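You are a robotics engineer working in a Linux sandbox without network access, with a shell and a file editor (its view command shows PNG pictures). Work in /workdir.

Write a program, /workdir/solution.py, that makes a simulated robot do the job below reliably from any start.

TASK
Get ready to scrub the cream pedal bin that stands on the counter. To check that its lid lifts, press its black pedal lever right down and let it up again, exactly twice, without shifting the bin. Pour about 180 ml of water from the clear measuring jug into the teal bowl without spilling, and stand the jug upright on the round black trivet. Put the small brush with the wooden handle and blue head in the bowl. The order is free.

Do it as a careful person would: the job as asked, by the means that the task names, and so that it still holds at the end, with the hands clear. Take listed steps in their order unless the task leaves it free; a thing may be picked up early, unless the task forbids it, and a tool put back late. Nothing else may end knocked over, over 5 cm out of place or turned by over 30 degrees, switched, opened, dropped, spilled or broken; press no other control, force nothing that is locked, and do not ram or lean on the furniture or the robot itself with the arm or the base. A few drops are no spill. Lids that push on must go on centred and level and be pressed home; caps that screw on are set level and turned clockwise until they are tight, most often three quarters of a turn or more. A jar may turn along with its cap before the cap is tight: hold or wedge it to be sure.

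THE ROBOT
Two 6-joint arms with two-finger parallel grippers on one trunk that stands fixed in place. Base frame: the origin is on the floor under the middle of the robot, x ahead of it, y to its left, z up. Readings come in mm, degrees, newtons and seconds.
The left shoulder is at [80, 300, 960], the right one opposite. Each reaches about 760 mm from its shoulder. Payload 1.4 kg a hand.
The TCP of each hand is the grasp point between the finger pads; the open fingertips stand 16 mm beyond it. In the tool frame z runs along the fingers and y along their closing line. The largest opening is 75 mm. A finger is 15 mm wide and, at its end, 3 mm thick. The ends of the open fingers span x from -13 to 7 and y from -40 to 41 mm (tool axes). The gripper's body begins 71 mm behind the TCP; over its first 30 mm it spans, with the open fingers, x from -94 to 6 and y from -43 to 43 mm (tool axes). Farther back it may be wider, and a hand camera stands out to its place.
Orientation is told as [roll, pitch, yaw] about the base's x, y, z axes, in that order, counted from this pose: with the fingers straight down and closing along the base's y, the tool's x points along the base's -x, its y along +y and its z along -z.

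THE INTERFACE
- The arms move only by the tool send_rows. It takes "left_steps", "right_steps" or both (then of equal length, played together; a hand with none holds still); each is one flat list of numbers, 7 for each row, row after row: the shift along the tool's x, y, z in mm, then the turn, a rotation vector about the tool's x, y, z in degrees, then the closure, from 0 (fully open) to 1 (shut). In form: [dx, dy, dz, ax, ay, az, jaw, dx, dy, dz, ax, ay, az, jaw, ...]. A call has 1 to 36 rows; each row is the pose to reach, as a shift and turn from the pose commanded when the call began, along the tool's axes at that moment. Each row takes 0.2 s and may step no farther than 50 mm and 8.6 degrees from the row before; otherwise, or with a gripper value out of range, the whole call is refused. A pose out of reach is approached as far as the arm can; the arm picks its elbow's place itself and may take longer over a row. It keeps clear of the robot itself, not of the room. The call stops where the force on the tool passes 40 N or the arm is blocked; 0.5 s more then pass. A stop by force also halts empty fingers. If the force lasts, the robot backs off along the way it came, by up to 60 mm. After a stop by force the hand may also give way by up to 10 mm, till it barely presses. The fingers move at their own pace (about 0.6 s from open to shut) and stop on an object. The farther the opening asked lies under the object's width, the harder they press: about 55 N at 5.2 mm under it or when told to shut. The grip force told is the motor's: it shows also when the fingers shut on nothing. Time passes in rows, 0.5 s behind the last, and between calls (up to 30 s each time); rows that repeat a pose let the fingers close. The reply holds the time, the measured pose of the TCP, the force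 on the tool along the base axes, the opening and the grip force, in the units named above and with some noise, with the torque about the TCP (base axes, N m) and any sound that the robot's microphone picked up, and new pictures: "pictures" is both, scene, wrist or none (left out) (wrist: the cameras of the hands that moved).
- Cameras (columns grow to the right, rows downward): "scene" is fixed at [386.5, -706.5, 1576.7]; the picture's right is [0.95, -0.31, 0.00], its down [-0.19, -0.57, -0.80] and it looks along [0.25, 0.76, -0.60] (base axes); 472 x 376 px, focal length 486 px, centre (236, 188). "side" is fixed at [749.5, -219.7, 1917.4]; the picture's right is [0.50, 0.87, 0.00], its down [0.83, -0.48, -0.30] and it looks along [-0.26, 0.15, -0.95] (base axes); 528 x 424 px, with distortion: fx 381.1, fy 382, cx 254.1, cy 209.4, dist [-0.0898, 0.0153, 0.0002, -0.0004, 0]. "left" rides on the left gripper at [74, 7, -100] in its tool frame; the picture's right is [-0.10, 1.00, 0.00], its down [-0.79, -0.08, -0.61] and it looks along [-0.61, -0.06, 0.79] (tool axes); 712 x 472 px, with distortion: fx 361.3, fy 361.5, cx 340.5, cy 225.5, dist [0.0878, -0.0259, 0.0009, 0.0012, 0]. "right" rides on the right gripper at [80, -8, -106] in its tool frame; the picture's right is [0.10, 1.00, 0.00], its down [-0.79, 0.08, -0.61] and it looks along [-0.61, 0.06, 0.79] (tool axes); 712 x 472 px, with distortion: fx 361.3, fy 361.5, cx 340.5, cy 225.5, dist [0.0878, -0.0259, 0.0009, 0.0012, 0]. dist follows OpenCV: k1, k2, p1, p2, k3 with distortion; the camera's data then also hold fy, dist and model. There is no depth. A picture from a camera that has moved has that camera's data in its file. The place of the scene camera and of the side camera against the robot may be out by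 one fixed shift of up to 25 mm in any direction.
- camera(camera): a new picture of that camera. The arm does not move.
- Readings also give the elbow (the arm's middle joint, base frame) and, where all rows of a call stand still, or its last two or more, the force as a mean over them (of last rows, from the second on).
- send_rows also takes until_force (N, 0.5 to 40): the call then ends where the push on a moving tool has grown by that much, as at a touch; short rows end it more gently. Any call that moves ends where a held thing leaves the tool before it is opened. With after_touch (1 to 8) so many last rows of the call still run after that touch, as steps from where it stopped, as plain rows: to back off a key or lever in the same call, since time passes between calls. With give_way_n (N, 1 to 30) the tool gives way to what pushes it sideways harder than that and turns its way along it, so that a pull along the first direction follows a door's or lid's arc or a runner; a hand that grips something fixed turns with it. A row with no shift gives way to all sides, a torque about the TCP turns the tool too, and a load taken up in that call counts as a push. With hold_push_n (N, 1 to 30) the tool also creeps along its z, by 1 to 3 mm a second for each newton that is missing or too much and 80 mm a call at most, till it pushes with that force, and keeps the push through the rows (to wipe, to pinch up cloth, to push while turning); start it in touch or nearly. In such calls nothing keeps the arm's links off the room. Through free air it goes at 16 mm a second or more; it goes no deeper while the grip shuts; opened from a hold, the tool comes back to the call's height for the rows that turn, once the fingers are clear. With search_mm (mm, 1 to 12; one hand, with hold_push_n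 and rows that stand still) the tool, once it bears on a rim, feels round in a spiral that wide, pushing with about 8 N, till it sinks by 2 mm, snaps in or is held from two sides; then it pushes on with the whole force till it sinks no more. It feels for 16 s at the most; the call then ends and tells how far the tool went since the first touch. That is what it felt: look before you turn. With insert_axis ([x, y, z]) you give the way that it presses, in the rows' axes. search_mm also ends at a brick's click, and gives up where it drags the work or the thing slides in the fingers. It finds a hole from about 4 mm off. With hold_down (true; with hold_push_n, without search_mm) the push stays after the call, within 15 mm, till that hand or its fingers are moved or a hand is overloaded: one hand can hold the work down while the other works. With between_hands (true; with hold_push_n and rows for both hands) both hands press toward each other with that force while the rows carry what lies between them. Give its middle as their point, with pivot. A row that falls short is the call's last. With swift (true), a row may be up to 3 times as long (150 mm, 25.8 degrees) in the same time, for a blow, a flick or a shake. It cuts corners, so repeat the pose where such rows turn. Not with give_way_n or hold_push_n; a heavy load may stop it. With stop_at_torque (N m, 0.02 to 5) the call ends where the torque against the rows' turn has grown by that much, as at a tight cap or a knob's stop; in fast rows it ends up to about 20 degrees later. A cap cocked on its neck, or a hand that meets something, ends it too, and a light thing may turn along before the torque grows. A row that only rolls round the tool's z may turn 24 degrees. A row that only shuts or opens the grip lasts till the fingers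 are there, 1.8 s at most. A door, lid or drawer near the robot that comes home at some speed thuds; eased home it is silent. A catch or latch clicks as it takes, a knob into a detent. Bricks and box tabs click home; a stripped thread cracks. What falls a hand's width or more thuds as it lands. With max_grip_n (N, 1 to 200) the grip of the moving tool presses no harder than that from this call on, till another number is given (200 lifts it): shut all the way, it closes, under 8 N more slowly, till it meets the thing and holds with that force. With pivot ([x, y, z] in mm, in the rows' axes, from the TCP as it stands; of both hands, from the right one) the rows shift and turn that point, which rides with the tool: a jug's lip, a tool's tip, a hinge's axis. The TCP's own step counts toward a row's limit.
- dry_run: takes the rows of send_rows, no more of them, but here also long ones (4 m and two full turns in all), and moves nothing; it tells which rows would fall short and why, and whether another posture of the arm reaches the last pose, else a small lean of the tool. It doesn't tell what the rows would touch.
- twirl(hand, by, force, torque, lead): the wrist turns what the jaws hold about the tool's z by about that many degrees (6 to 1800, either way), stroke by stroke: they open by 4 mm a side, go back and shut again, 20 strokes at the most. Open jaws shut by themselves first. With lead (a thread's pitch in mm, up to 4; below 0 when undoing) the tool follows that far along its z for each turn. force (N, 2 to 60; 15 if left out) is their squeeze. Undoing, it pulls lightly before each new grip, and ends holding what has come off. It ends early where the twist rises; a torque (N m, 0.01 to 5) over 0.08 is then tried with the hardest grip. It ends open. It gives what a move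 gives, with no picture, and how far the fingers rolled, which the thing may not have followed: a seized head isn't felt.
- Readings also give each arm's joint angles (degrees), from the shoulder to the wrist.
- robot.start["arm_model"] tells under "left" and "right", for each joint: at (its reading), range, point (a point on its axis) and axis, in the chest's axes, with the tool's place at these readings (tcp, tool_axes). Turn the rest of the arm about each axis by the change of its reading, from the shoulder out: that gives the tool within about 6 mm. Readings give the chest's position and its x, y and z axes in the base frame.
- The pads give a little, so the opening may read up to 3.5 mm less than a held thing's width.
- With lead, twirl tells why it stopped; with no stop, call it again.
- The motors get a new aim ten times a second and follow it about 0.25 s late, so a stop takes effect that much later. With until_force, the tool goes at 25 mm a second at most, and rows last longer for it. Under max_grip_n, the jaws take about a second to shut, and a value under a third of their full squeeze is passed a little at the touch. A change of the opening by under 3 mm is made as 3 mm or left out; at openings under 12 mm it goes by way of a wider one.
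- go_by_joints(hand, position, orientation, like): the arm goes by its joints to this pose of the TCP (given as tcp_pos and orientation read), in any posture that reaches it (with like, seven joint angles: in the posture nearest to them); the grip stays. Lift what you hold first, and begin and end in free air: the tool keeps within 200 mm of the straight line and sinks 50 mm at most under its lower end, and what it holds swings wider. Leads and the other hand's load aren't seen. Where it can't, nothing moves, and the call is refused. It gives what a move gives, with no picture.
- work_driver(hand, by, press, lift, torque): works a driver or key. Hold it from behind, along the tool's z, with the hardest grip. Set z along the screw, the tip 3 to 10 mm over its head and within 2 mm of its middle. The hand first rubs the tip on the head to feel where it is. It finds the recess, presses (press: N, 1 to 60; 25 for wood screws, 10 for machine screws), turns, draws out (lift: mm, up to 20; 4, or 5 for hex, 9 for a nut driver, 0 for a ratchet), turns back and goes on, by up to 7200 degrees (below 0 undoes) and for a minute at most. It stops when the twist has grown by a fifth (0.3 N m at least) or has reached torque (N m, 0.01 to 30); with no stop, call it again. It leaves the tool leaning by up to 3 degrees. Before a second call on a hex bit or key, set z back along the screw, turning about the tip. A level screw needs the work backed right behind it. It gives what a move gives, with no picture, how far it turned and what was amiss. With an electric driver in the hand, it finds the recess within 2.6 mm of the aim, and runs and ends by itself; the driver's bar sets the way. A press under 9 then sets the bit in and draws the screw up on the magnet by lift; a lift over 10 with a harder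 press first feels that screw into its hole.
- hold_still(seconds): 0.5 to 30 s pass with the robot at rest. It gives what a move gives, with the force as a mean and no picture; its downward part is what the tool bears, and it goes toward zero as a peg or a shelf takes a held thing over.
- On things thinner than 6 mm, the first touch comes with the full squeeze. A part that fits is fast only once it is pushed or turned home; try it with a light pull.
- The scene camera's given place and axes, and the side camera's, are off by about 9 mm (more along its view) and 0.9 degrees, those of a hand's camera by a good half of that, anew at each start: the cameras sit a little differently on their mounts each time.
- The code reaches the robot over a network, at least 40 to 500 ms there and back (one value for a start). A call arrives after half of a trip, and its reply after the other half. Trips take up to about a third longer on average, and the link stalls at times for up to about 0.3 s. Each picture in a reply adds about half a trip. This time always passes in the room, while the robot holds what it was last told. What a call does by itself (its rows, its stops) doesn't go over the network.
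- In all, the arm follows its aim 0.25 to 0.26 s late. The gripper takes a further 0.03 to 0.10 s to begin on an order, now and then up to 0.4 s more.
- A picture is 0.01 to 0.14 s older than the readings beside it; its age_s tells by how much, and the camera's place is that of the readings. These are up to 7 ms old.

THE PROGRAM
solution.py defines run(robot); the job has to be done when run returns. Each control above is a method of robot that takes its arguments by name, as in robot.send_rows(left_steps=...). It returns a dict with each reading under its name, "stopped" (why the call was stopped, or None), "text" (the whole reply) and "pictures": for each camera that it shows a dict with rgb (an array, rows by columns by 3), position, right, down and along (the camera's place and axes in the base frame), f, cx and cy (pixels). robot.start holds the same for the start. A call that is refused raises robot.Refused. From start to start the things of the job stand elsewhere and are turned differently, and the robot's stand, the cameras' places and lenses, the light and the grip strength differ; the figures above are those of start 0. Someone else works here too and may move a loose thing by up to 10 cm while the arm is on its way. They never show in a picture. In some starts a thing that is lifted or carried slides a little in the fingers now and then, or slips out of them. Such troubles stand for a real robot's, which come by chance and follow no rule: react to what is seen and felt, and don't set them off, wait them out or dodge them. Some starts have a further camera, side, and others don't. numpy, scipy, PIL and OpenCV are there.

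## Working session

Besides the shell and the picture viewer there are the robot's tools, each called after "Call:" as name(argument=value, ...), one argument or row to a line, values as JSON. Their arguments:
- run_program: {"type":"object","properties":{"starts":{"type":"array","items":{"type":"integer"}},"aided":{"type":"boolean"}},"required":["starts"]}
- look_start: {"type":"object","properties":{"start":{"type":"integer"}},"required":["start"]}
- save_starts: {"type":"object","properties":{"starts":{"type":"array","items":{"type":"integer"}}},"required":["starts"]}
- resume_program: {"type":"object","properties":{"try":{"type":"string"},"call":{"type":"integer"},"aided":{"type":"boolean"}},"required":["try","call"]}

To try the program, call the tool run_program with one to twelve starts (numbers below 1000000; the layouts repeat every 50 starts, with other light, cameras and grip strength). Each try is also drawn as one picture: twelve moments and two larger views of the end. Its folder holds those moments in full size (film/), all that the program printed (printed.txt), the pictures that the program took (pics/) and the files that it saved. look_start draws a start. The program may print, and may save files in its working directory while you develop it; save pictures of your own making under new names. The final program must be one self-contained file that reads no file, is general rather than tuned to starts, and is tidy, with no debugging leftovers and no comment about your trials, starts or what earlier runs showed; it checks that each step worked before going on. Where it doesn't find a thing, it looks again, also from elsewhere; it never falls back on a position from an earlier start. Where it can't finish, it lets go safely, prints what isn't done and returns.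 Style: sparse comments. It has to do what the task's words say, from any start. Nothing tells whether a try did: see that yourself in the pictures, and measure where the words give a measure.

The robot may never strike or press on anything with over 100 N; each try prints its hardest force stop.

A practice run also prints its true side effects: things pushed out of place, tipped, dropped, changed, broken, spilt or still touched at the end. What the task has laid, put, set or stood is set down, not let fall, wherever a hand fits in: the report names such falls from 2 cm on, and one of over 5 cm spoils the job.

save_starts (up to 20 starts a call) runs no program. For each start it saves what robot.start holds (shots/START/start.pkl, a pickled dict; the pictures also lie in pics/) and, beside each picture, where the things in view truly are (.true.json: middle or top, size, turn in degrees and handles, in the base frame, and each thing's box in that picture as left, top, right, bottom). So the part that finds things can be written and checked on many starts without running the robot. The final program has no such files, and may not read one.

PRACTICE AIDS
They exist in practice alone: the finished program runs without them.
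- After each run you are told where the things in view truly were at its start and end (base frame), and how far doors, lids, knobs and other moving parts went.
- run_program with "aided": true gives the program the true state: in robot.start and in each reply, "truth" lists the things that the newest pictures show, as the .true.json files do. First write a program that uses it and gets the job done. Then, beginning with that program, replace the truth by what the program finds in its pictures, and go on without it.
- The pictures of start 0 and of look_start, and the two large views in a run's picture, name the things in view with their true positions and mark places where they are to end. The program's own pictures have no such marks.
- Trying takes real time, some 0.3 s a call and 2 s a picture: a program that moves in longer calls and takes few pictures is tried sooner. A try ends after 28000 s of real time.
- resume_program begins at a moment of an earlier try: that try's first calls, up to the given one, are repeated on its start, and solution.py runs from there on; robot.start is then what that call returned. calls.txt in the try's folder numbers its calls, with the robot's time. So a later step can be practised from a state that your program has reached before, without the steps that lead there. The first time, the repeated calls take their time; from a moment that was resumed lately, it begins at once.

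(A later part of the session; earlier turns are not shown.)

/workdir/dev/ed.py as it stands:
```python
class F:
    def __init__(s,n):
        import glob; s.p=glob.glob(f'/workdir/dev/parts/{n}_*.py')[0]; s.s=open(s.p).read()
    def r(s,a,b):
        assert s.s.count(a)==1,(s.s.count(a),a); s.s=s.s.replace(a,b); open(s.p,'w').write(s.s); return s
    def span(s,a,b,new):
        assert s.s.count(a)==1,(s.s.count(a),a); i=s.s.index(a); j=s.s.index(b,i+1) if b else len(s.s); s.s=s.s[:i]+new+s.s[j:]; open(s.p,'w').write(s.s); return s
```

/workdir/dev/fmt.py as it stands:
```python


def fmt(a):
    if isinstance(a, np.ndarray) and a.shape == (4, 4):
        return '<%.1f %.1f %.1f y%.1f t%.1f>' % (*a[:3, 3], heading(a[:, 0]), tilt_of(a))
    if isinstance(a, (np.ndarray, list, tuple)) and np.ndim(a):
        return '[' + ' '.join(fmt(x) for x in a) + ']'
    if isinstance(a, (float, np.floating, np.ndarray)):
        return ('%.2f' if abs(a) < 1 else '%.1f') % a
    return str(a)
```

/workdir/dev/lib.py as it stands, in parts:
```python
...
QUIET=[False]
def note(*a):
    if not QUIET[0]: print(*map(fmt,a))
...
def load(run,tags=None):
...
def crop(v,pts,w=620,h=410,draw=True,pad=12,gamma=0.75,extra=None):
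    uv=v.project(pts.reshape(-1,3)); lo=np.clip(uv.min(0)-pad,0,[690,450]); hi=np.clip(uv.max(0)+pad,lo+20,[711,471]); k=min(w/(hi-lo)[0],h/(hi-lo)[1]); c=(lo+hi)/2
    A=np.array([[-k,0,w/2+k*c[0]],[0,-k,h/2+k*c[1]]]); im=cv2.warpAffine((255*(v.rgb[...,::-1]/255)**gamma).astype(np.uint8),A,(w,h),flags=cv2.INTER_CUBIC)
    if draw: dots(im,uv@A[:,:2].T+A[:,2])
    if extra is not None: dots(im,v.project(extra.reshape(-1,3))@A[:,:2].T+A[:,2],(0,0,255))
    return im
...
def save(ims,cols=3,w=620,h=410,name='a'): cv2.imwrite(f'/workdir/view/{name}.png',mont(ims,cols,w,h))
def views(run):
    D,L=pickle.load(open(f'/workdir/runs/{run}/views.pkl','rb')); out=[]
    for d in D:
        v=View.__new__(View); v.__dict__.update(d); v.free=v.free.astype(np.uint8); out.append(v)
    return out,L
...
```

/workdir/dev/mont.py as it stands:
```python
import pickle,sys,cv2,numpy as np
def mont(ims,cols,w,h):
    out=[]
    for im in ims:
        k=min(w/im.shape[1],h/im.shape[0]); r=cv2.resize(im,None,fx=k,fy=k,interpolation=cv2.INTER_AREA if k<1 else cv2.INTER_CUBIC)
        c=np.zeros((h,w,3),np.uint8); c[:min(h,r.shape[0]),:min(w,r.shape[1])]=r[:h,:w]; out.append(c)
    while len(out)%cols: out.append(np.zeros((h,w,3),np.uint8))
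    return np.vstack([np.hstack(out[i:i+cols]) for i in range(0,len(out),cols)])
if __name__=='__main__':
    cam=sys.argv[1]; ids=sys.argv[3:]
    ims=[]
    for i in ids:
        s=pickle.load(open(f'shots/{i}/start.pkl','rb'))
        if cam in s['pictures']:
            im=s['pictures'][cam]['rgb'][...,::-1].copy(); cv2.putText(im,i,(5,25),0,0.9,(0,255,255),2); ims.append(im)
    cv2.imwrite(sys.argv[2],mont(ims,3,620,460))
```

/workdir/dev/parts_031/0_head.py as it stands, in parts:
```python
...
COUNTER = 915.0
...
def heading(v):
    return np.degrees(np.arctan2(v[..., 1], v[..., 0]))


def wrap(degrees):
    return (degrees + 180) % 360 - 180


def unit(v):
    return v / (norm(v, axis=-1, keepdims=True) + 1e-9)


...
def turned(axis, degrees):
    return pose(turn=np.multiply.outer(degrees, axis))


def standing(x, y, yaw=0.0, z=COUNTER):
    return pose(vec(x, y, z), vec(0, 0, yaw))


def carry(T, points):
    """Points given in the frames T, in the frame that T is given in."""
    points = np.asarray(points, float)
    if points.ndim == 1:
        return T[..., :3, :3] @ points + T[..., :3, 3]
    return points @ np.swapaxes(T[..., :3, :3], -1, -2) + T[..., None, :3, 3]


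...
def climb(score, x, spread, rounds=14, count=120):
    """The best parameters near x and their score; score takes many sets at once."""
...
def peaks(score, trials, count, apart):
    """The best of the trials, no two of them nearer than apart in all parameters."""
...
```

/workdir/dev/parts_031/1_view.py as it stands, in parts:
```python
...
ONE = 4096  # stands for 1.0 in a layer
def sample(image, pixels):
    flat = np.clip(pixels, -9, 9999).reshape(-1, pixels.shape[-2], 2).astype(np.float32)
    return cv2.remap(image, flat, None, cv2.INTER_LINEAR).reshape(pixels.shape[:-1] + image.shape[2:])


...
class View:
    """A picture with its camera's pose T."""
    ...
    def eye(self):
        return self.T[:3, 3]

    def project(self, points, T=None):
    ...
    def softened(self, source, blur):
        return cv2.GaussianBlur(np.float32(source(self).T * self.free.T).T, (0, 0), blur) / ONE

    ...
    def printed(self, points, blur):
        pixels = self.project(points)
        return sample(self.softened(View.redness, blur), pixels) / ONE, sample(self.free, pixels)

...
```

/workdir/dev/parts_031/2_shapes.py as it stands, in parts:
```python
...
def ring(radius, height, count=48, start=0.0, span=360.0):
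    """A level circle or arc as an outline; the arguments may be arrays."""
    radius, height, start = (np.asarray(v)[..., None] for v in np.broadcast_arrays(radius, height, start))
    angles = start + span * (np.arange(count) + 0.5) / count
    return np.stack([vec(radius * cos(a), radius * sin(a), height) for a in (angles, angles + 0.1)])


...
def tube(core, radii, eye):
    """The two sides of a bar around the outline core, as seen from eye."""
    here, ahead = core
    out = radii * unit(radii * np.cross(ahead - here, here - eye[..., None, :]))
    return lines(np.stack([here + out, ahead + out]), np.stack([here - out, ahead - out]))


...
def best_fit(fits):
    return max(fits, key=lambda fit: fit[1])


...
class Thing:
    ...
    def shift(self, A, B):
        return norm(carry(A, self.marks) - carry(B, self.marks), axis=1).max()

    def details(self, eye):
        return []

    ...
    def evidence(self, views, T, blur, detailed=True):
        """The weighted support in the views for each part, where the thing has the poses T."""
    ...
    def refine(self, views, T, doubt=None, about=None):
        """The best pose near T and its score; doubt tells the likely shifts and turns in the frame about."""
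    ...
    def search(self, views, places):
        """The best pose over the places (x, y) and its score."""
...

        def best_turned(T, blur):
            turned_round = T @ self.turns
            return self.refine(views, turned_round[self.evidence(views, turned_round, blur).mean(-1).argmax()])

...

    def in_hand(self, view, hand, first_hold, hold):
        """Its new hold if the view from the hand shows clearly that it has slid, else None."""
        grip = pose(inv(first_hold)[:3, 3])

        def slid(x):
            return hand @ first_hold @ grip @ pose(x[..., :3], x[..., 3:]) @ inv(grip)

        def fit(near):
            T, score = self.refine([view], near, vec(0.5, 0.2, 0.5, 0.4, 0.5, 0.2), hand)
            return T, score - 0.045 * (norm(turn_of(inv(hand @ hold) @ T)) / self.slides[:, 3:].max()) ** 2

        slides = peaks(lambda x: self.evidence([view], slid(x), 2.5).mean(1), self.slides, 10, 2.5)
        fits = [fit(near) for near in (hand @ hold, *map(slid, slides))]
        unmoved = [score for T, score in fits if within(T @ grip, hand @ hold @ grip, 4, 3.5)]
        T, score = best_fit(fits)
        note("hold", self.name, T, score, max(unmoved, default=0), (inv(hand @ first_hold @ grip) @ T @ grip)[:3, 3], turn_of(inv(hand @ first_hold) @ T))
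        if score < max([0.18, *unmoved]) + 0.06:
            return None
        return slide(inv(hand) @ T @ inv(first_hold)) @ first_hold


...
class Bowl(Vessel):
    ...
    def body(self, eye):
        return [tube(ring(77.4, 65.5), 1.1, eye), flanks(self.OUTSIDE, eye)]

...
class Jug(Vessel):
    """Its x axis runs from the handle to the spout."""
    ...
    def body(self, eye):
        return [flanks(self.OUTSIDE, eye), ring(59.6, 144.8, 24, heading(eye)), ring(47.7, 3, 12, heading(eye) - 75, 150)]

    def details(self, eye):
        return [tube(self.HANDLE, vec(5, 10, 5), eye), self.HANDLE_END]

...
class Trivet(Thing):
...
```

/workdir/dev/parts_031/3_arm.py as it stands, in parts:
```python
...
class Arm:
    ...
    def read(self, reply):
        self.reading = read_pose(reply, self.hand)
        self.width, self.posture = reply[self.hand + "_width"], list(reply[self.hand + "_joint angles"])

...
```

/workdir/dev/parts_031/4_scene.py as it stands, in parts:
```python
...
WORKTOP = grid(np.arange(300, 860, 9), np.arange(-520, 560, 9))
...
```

View /workdir/view/a.png

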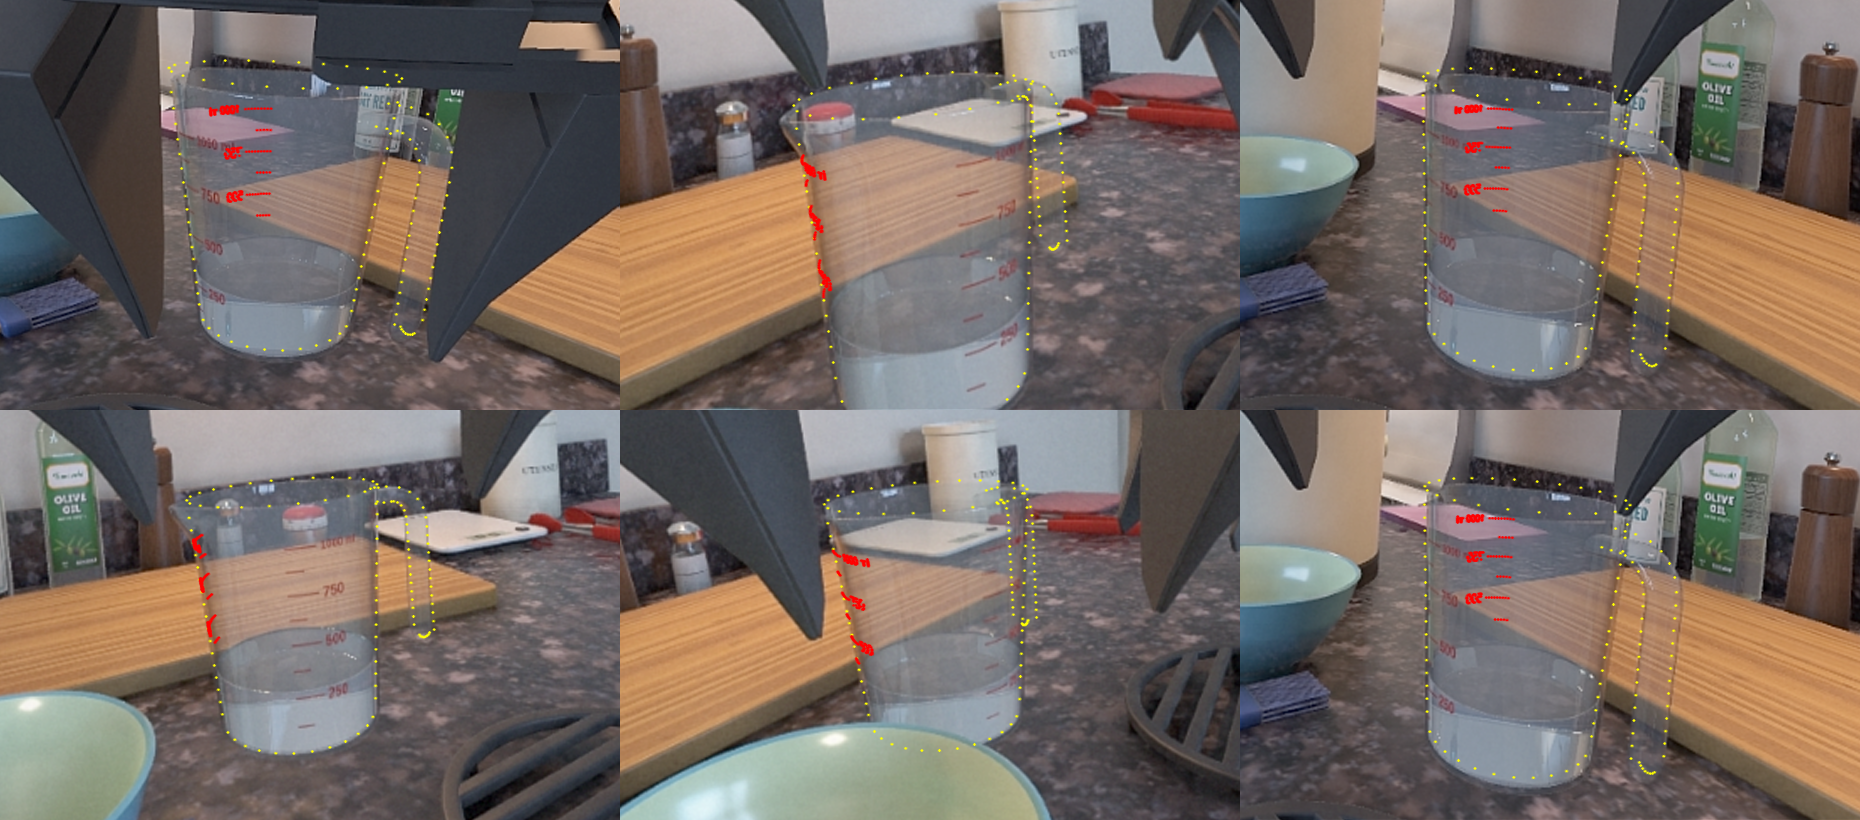

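```bash
cd /workdir/dev; cat > mkfind.py <<'E'
from lib import *
import os,re
os.makedirs('/tmp/finds',exist_ok=True)
for d in sorted(glob.glob('../runs/0[2-9]*')):
    run=os.path.basename(d)
    if not os.path.exists(d+'/views.pkl') or os.path.exists(f'/tmp/finds/{run}.pkl'): continue
    V,L=views(run); D=[]
    for l in open(d+'/notes.txt'):
        m=re.match(r'\d+/(\d+) (find|confirm) (\w+) <.*TRUE<(\S+) (\S+) (\S+) y(\S+) ',l)
        if m and 'WIDE' not in l:
            i=int(m[1]); D.append((run,i,m[2],m[3],[{k:v.__dict__[k] for k in('rgb','free','T','focal','centre','dist','hand')} for v in V[i-(m[2]=='find'):i+1]],np.array(m.groups()[3:],float)))
    if D: pickle.dump(D,open(f'/tmp/finds/{run}.pkl','wb'))
E
python mkfind.py; cat > bfind.py <<'E'
from lib import *
from multiprocessing import Pool
cv2.setNumThreads(1); QUIET[0]=True
name=sys.argv[1]; C=dict(jug=Jug,bowl=Bowl,trivet=Trivet,brush=Brush,bin=Bin)[name]
def job(f):
    out=[]
    for run,i,kind,n,Vs,t in pickle.load(open(f,'rb')):
        if n!=name: continue
        W=[]
        for d in Vs: v=View.__new__(View); v.__dict__.update(d); W.append(v)
        J=C(); J.floor=Trivet.TOP if name=='jug' and t[2]>925 else COUNTER
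        T,s=J.search(W,WORKTOP[norm(WORKTOP-t[:2],axis=1)<150])
        ok=norm(T[:2,3]-t[:2])<22 and (name in('bowl','trivet','bin') or abs(wrap(heading(T[:,0])-t[3]))<8)
        out.append((kind,ok,s,f'{run[:3]}_{run[9:]}/{i}'))
    return out
with Pool(2) as p: R=sum(p.map(job,sorted(glob.glob('/tmp/finds/*.pkl')),1),[])
for kind in('find','confirm'):
    good=np.sort([r[2] for r in R if r[0]==kind and r[1]])
    if len(good): print(kind,len(good),'low',good[:6].round(2).tolist(),'median %.2f'%np.median(good),'wrong:',*['%s:%.2f'%(r[3],r[2]) for r in R if r[0]==kind and not r[1]])
E
time OMP_NUM_THREADS=1 python bfind.py jug
```

```text
find 10 low [0.3, 0.35, 0.36, 0.38, 0.39, 0.4] median 0.39 wrong: 020_55/11:0.25 020_55/13:0.24
confirm 7 low [0.31, 0.35, 0.36, 0.37, 0.39, 0.4] median 0.37 wrong: 020_102/18:0.38Traceback (most recent call last):
  File "/workdir/dev/mkfind.py", line 8, in <module>
    for l in open(d+'/notes.txt'):
             ~~~~^^^^^^^^^^^^^^^^
FileNotFoundError: [Errno 2] No such file or directory: '../runs/022_start26/notes.txt'

real	0m7.955s
user	0m11.895s
sys	0m0.452s
```

```bash
cd /workdir/dev; rm -rf ../runs/02[2-7]_*; python mkfind.py; time OMP_NUM_THREADS=1 python bfind.py jug; grep -E "(survey|find) jug" ../runs/020_start55/notes.txt | cut -c1-150 | head -5
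python - <<'E'
import sys; sys.path.insert(0,'/workdir/dev')
from ed import F
F(1).r('''    def printed(self, points, blur):
        pixels = self.project(points)
        return sample(self.softened(View.redness, blur), pixels) / ONE, sample(self.free, pixels)
''','''    def printed(self, points, legible, blur):
        pixels = self.project(points)
        return legible * sample(self.softened(View.redness, blur), pixels) / ONE, legible * sample(self.free, pixels)
''')
F(2).r("parts += [(view.printed, carry(T, points), blur) for points in self.prints]","parts += [(view.printed, carry(T, points), legibility(points, eye), blur) for points in self.prints]")
F(2).r('''def slide(change):''','''def legibility(points, eye):
    """From 0 for print on a round wall that is seen edge on, up to 1."""
    facing = (unit(points * (1 - Z)) * unit(eye[..., None, :] - points)).sum(-1)
    return np.clip(5 * abs(facing) - 1.5, 0, 1)


def slide(change):''')
E
time OMP_NUM_THREADS=1 python bfind.py jug
```

```text
find 48 low [0.3, 0.33, 0.35, 0.35, 0.36, 0.36] median 0.42 wrong: 020_55/11:0.25 020_55/13:0.24 031_64/34:0.29 031_66/17:0.30 031_68/17:0.28 031_68/22:0.32
confirm 31 low [0.28, 0.31, 0.33, 0.35, 0.35, 0.35] median 0.37 wrong: 020_102/18:0.38 028_17/19:0.28 028_77/18:0.36 029_54/19:0.31 029_59/19:0.34 030_50/19:0.35 030_53/18:0.25 030_53/19:0.21 030_56/19:0.29 030_57/19:0.39 031_63/19:0.35 031_64/19:0.30 031_65/18:0.36 031_65/19:0.32 031_66/19:0.25 031_68/18:0.28 031_68/23:0.26 031_69/18:0.37 031_69/19:0.36
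24/9 survey jug <735.1 -284.3 914.5 y-2.9 t0.0> 0.21 TRUE<737 -283 915 y-83 t0>
28/11 find jug <770.1 -318.1 915.5 y-52.4 t0.0> 0.23 [0.12 0.02 0.30 0.06 0.07 0.87] TRUE<737 -283 915 y-83 t0>
32/13 find jug <734.9 -282.0 914.1 y-44.5 t0.0> 0.24 [0.22 0.08 0.49 -0.01 -0.10 0.84] TRUE<737 -283 915 y-83 t0>
36/15 find jug <737.6 -287.0 913.7 y-177.6 t0.0> 0.21 [0.21 0.19 0.43 -0.02 -0.02 0.57] TRUE<737 -283 915 y-83 t0>
40/17 find jug <737.1 -285.3 913.6 y-85.1 t0.0> 0.27 [0.34 0.22 0.56 0.16 -0.04 0.46] TRUE<737 -283 915 y-83 t0>
find 52 low [0.19, 0.28, 0.3, 0.3, 0.31, 0.33] median 0.41 wrong: 020_55/13:0.24 031_64/34:0.22
confirm 37 low [0.28, 0.31, 0.33, 0.34, 0.34, 0.35] median 0.38 wrong: 028_17/19:0.24 030_50/19:0.28 030_53/18:0.31 030_53/19:0.26 030_56/19:0.26 031_63/19:0.26 031_64/19:0.24 031_65/19:0.30 031_66/19:0.29 031_68/18:0.25 031_68/23:0.21 031_69/18:0.22 031_69/19:0.22
real	0m32.879s
user	1m2.605s
sys	0m1.973s

real	0m40.506s
user	1m16.086s
sys	0m1.878s
```

```bash
cd /workdir/dev; python - <<'E'
s=open('parts/2_shapes.py').read()
a=s.index('        def best_turned(T, blur):'); b=s.index('    def in_hand(')
s=s[:a]+'''        def likely_turns(T, blur, count):
            trials = T @ self.turns
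            best = peaks(lambda k: self.evidence(views, trials[k[:, 0]], blur).mean(-1), np.c_[:len(trials)], count, 3)
            return list(trials[np.concatenate(best)])

        trials = [] if self.T is None else [self.T]
        for place in peaks(body_fit, places, 3, 25):
            spot = standing(*climb(body_fit, place, (4, 4), 5, 40)[0], 0, self.floor)
            trials += likely_turns(spot, 2.0, 1) + ([] if self.T is None else [spot @ turned(Z, heading(self.T[:, 0]))])
        fits = [self.refine(views, T) for T in trials]
        fits += [self.refine(views, T) for T in likely_turns(best_fit(fits)[0], 2.0, 4)]
        if len(views) == 1:
            return best_fit(fits)

        # Views disagree by some mm, which spoils a true fit more than a false one, so each also judges alone.
        fits = [fit for fit in fits if fit[1] > best_fit(fits)[1] - 0.07]
        if max(self.shift(T, fits[0][0]) for T, _ in fits) < 18:
            return best_fit(fits)
        return max(fits, key=lambda fit: sum(fit[1] / 4 + self.refine([view], fit[0])[1] for view in views))

'''+s[b:]
open('parts/2_shapes.py','w').write(s)
s=open('bfind.py').read()
s=s.replace("        T,s=J.search","        if len(sys.argv)>2: J.T=standing(t[0]+50,t[1]-50,t[3]+float(sys.argv[2]))\n        T,s=J.search")
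open('bfind.py','w').write(s)
E
time OMP_NUM_THREADS=1 python bfind.py jug;  OMP_NUM_THREADS=1 python bfind.py jug 4
```

```text
find 52 low [0.19, 0.27, 0.3, 0.3, 0.31, 0.33] median 0.41 wrong: 020_55/13:0.24 031_64/34:0.22
confirm 39 low [0.24, 0.28, 0.33, 0.33, 0.34, 0.34] median 0.38 wrong: 028_17/19:0.24 030_50/19:0.30 030_53/18:0.31 030_53/19:0.26 031_63/19:0.28 031_64/19:0.24 031_65/19:0.30 031_66/19:0.28 031_68/18:0.26 031_69/18:0.22 031_69/19:0.22
find 53 low [0.19, 0.28, 0.3, 0.3, 0.31, 0.32] median 0.41 wrong: 020_55/13:0.24
confirm 47 low [0.28, 0.28, 0.29, 0.33, 0.33, 0.34] median 0.38 wrong: 028_17/19:0.24 031_66/19:0.28 031_69/19:0.22
real	1m10.248s
user	2m12.847s
sys	0m2.013s
```

```bash
cd /workdir/dev; cat > t57.py <<'E'
from lib import *
V,L=views('020_start55'); J=Jug(); ims=[]
for i in (10,11,12,13,16,17):
    v=V[i]; T0=standing(736.5,-285,-84.5); T,s=J.refine([v],T0)
    note(i,v.hand,T,s,J.evidence([v],T,.7))
    eye=carry(inv(T),v.eye); P=np.vstack([carry(T,o[0]) for o in J.body(eye)+J.details(eye)])
    ims.append(crop(v,P,draw=False,pad=25))
T,s=J.refine(V[:10],T0); note(T,s,J.evidence(V[:10],T,.7)); note(*J.search(V[:10],WORKTOP))
save(ims)
E
python t57.py
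```

```text
10 left <733.4 -282.3 914.1 y-81.7 t0.0> 0.21 [0.33 0.11 0.68 0.12 0.08 -0.11 0.28]
11 right <736.5 -285.0 915.0 y-84.5 t0.0> 0.00 [0.00 0.00 0.00 0.00 0.00 0.00 -0.00]
12 left <735.6 -285.3 913.7 y-82.9 t0.0> 0.27 [0.26 0.13 0.68 0.06 -0.05 0.78 0.01]
13 right <736.5 -285.0 915.0 y-84.5 t0.0> 0.00 [0.00 0.00 0.00 0.00 0.00 0.00 -0.00]
16 right <734.3 -285.6 914.1 y-83.1 t0.0> 0.36 [0.44 0.30 0.69 0.35 -0.01 0.92 -0.16]
17 right <736.7 -285.8 913.4 y-80.9 t0.0> 0.41 [0.41 0.14 0.72 0.20 0.10 1.3 0.02]
<735.7 -285.3 914.0 y-82.5 t0.0> 0.29 [0.33 0.23 0.68 0.23 0.03 0.42 0.11]
<736.3 -285.5 913.6 y-82.5 t0.0> 0.29
```

View /workdir/view/a.png

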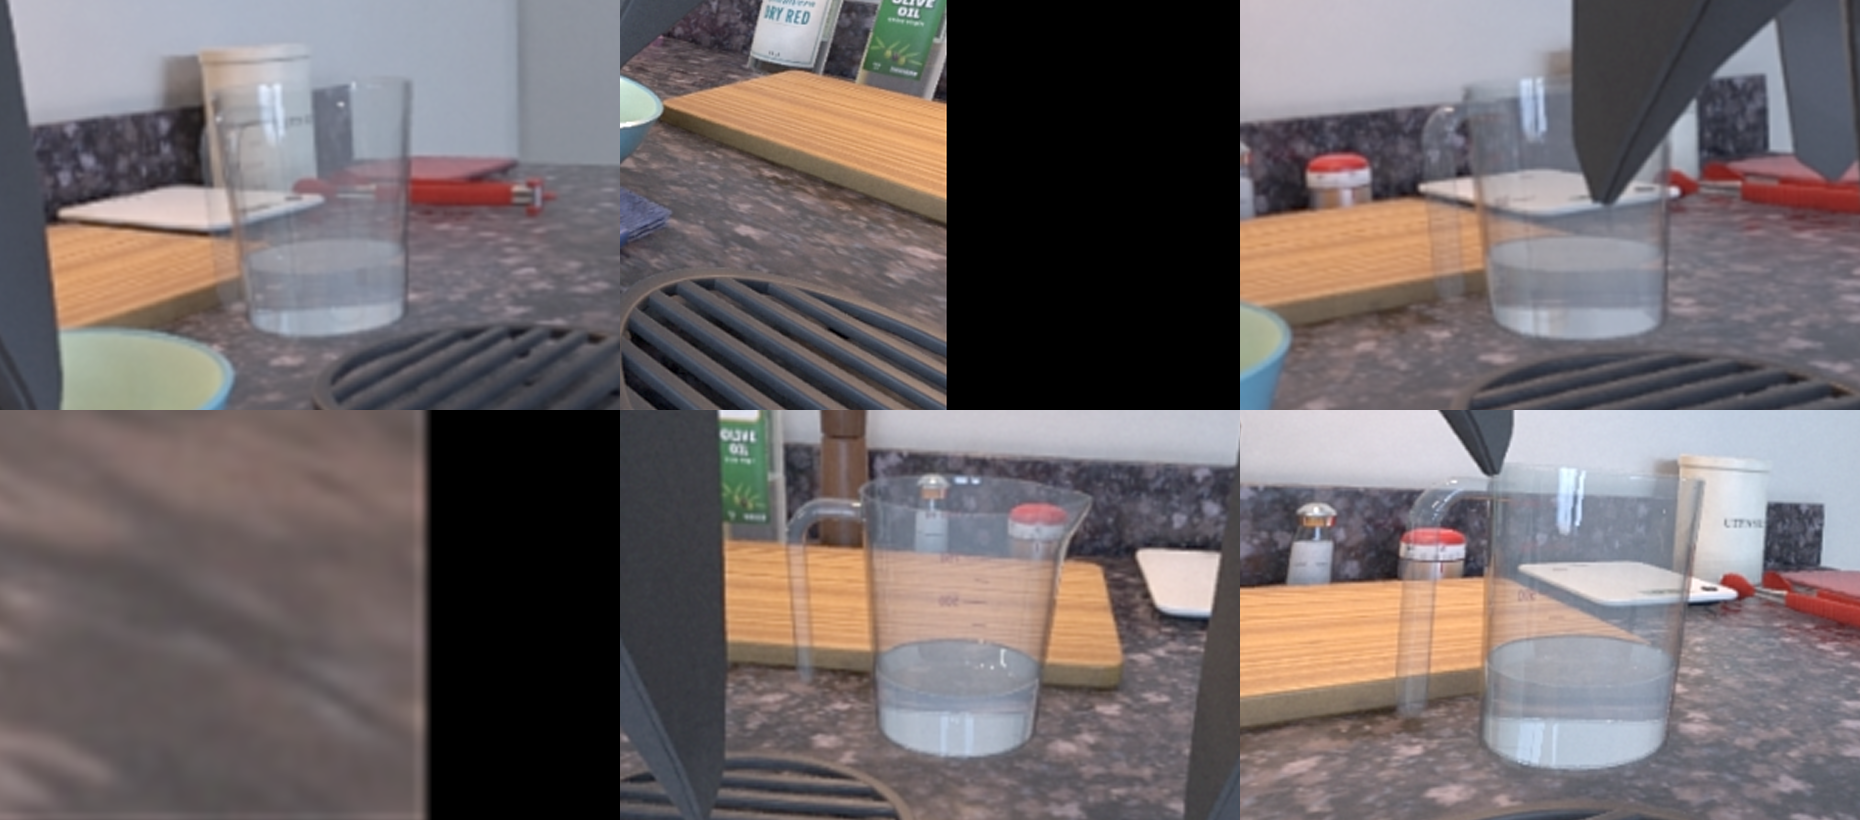

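```bash
cd /workdir/dev; python - <<'E'
import sys; sys.path.insert(0,'/workdir/dev')
from ed import F
F(2).r("    enough = 0.22\n","    enough = 0.25\n")
F(2).r('''    def body(self, eye):
        return [tube(ring(84''','''    def shift(self, A, B):
        return norm((A - B)[:3, 3])

    def body(self, eye):
        return [tube(ring(84''')
F(4).r("moved = norm((T - around)[:3, 3]) > 15","moved = thing.shift(T, around) > 16")
E
export OMP_NUM_THREADS=1; for n in brush trivet bowl bin; do echo $n; python bfind.py $n; done; python replay.py 028_start17 | tail -1
```

```text
brush
find 26 low [0.39, 0.39, 0.4, 0.4, 0.41, 0.41] median 0.42 wrong:
confirm 47 low [0.35, 0.35, 0.36, 0.37, 0.37, 0.37] median 0.41 wrong: 028_17/42:0.29 028_26/42:0.25 031_64/50:0.24
trivet
find 24 low [0.35, 0.38, 0.38, 0.39, 0.39, 0.4] median 0.42 wrong:
bowl
find 78 low [0.29, 0.29, 0.31, 0.31, 0.32, 0.32] median 0.37 wrong:
confirm 98 low [0.2, 0.21, 0.3, 0.3, 0.31, 0.31] median 0.37 wrong:
bin
find 24 low [0.31, 0.31, 0.31, 0.32, 0.32, 0.32] median 0.37 wrong:
confirm 47 low [0.32, 0.35, 0.35, 0.35, 0.35, 0.36] median 0.38 wrong: 030_51/13:0.32
calls 206 of 206 cpu 95 peak 331Traceback (most recent call last):
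  File "/workdir/dev/replay.py", line 34, in <module>
    try: G['run'](r)
         ~~~~~~~~^^^
  File "/workdir/dev/parts/5_job.py", line 362, in run
    job.attempt(job.lay_brush, "putting the brush in the bowl")
    ~~~~~~~~~~~^^^^^^^^^^^^^^^^^^^^^^^^^^^^^^^^^^^^^^^^^^^^^^^^
  File "/workdir/dev/parts/5_job.py", line 345, in attempt
    step()
    ~~~~^^
  File "/workdir/dev/parts/5_job.py", line 308, in lay_brush
    self.find(bowl)
    ~~~~~~~~~^^^^^^
  File "/workdir/dev/parts/4_scene.py", line 200, in find
    views.append(self.look_at(thing, aside @ around, views))
                 ~~~~~~~~~~~~^^^^^^^^^^^^^^^^^^^^^^^^^^^^^^
  File "/workdir/dev/parts/4_scene.py", line 163, in look_at
    return self.look(arm)
           ~~~~~~~~~^^^^^
  File "/workdir/dev/parts/4_scene.py", line 122, in look
    view = arm.picture()
  File "/workdir/dev/parts/3_arm.py", line 170, in picture
    view = View(self.robot.camera(camera=self.hand)["pictures"][self.hand])
                ~~~~~~~~~~~~~~~~~^^^^^^^^^^^^^^^^^^
  File "/workdir/dev/replay.py", line 25, in f
    while L[s.i][0]!='camera': s.i+=1
          ~^^^^^
IndexError: list index out of range
```

```bash
cd /workdir; ls; ls dev; wc -l dev/parts/*
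```

```text
dev
pics
runs
shots
solution.py
start0
view
ba.py
ba_004_start0.pkl
ba_004_start2.pkl
ba_004_start5.pkl
ba_004_start8.pkl
base.py
bfind.py
build.sh
cal_004_start0.pkl
cal_004_start2.pkl
cal_004_start5.pkl
cal_004_start8.pkl
cal_008_0.pkl
cal_008_2.pkl
cal_008_24.pkl
cal_008_26.pkl
cal_008_27.pkl
cal_008_8.pkl
cand.pkl
dump.py
e1.py
e10.py
e2.py
e3.py
e4.py
e5.py
e6.py
e7.py
e8.py
e9.py
ed.py
fmt.py
inh.py
inhand.pkl
kin.py
lg.py
lib.py
m1.txt
m2.txt
mkfind.py
mock.py
mont.py
mp.py
n.sh
p.py
parts
parts_014
parts_019
parts_028
parts_031
replay.py
s.py
s.sh
spy.py
summ.py
t1.py
t10.py
t11.py
t12.py
t13.py
t14.py
t15.py
t16.py
t17.py
t18.py
t19.py
t2.py
t20.py
t21.py
t22.py
t23.py
t24.py
t25.py
t26.py
t27.py
t28.py
t29.py
t3.py
t30.py
t31.py
t32.py
t33.py
t34.py
t35.py
t36.py
t37.py
t38.py
t39.py
t4.py
t40.py
t41.py
t5.py
t50.py
t51.py
t52.py
t53.py
t54.py
t55.py
t56.py
t57.py
t6.py
t7.py
t8.py
t9.py
ties.pkl
trail.py
vis.py
  205 dev/parts/0_head.py
  211 dev/parts/1_view.py
  354 dev/parts/2_shapes.py
  234 dev/parts/3_arm.py
  222 dev/parts/4_scene.py
  363 dev/parts/5_job.py
 1589 total
```

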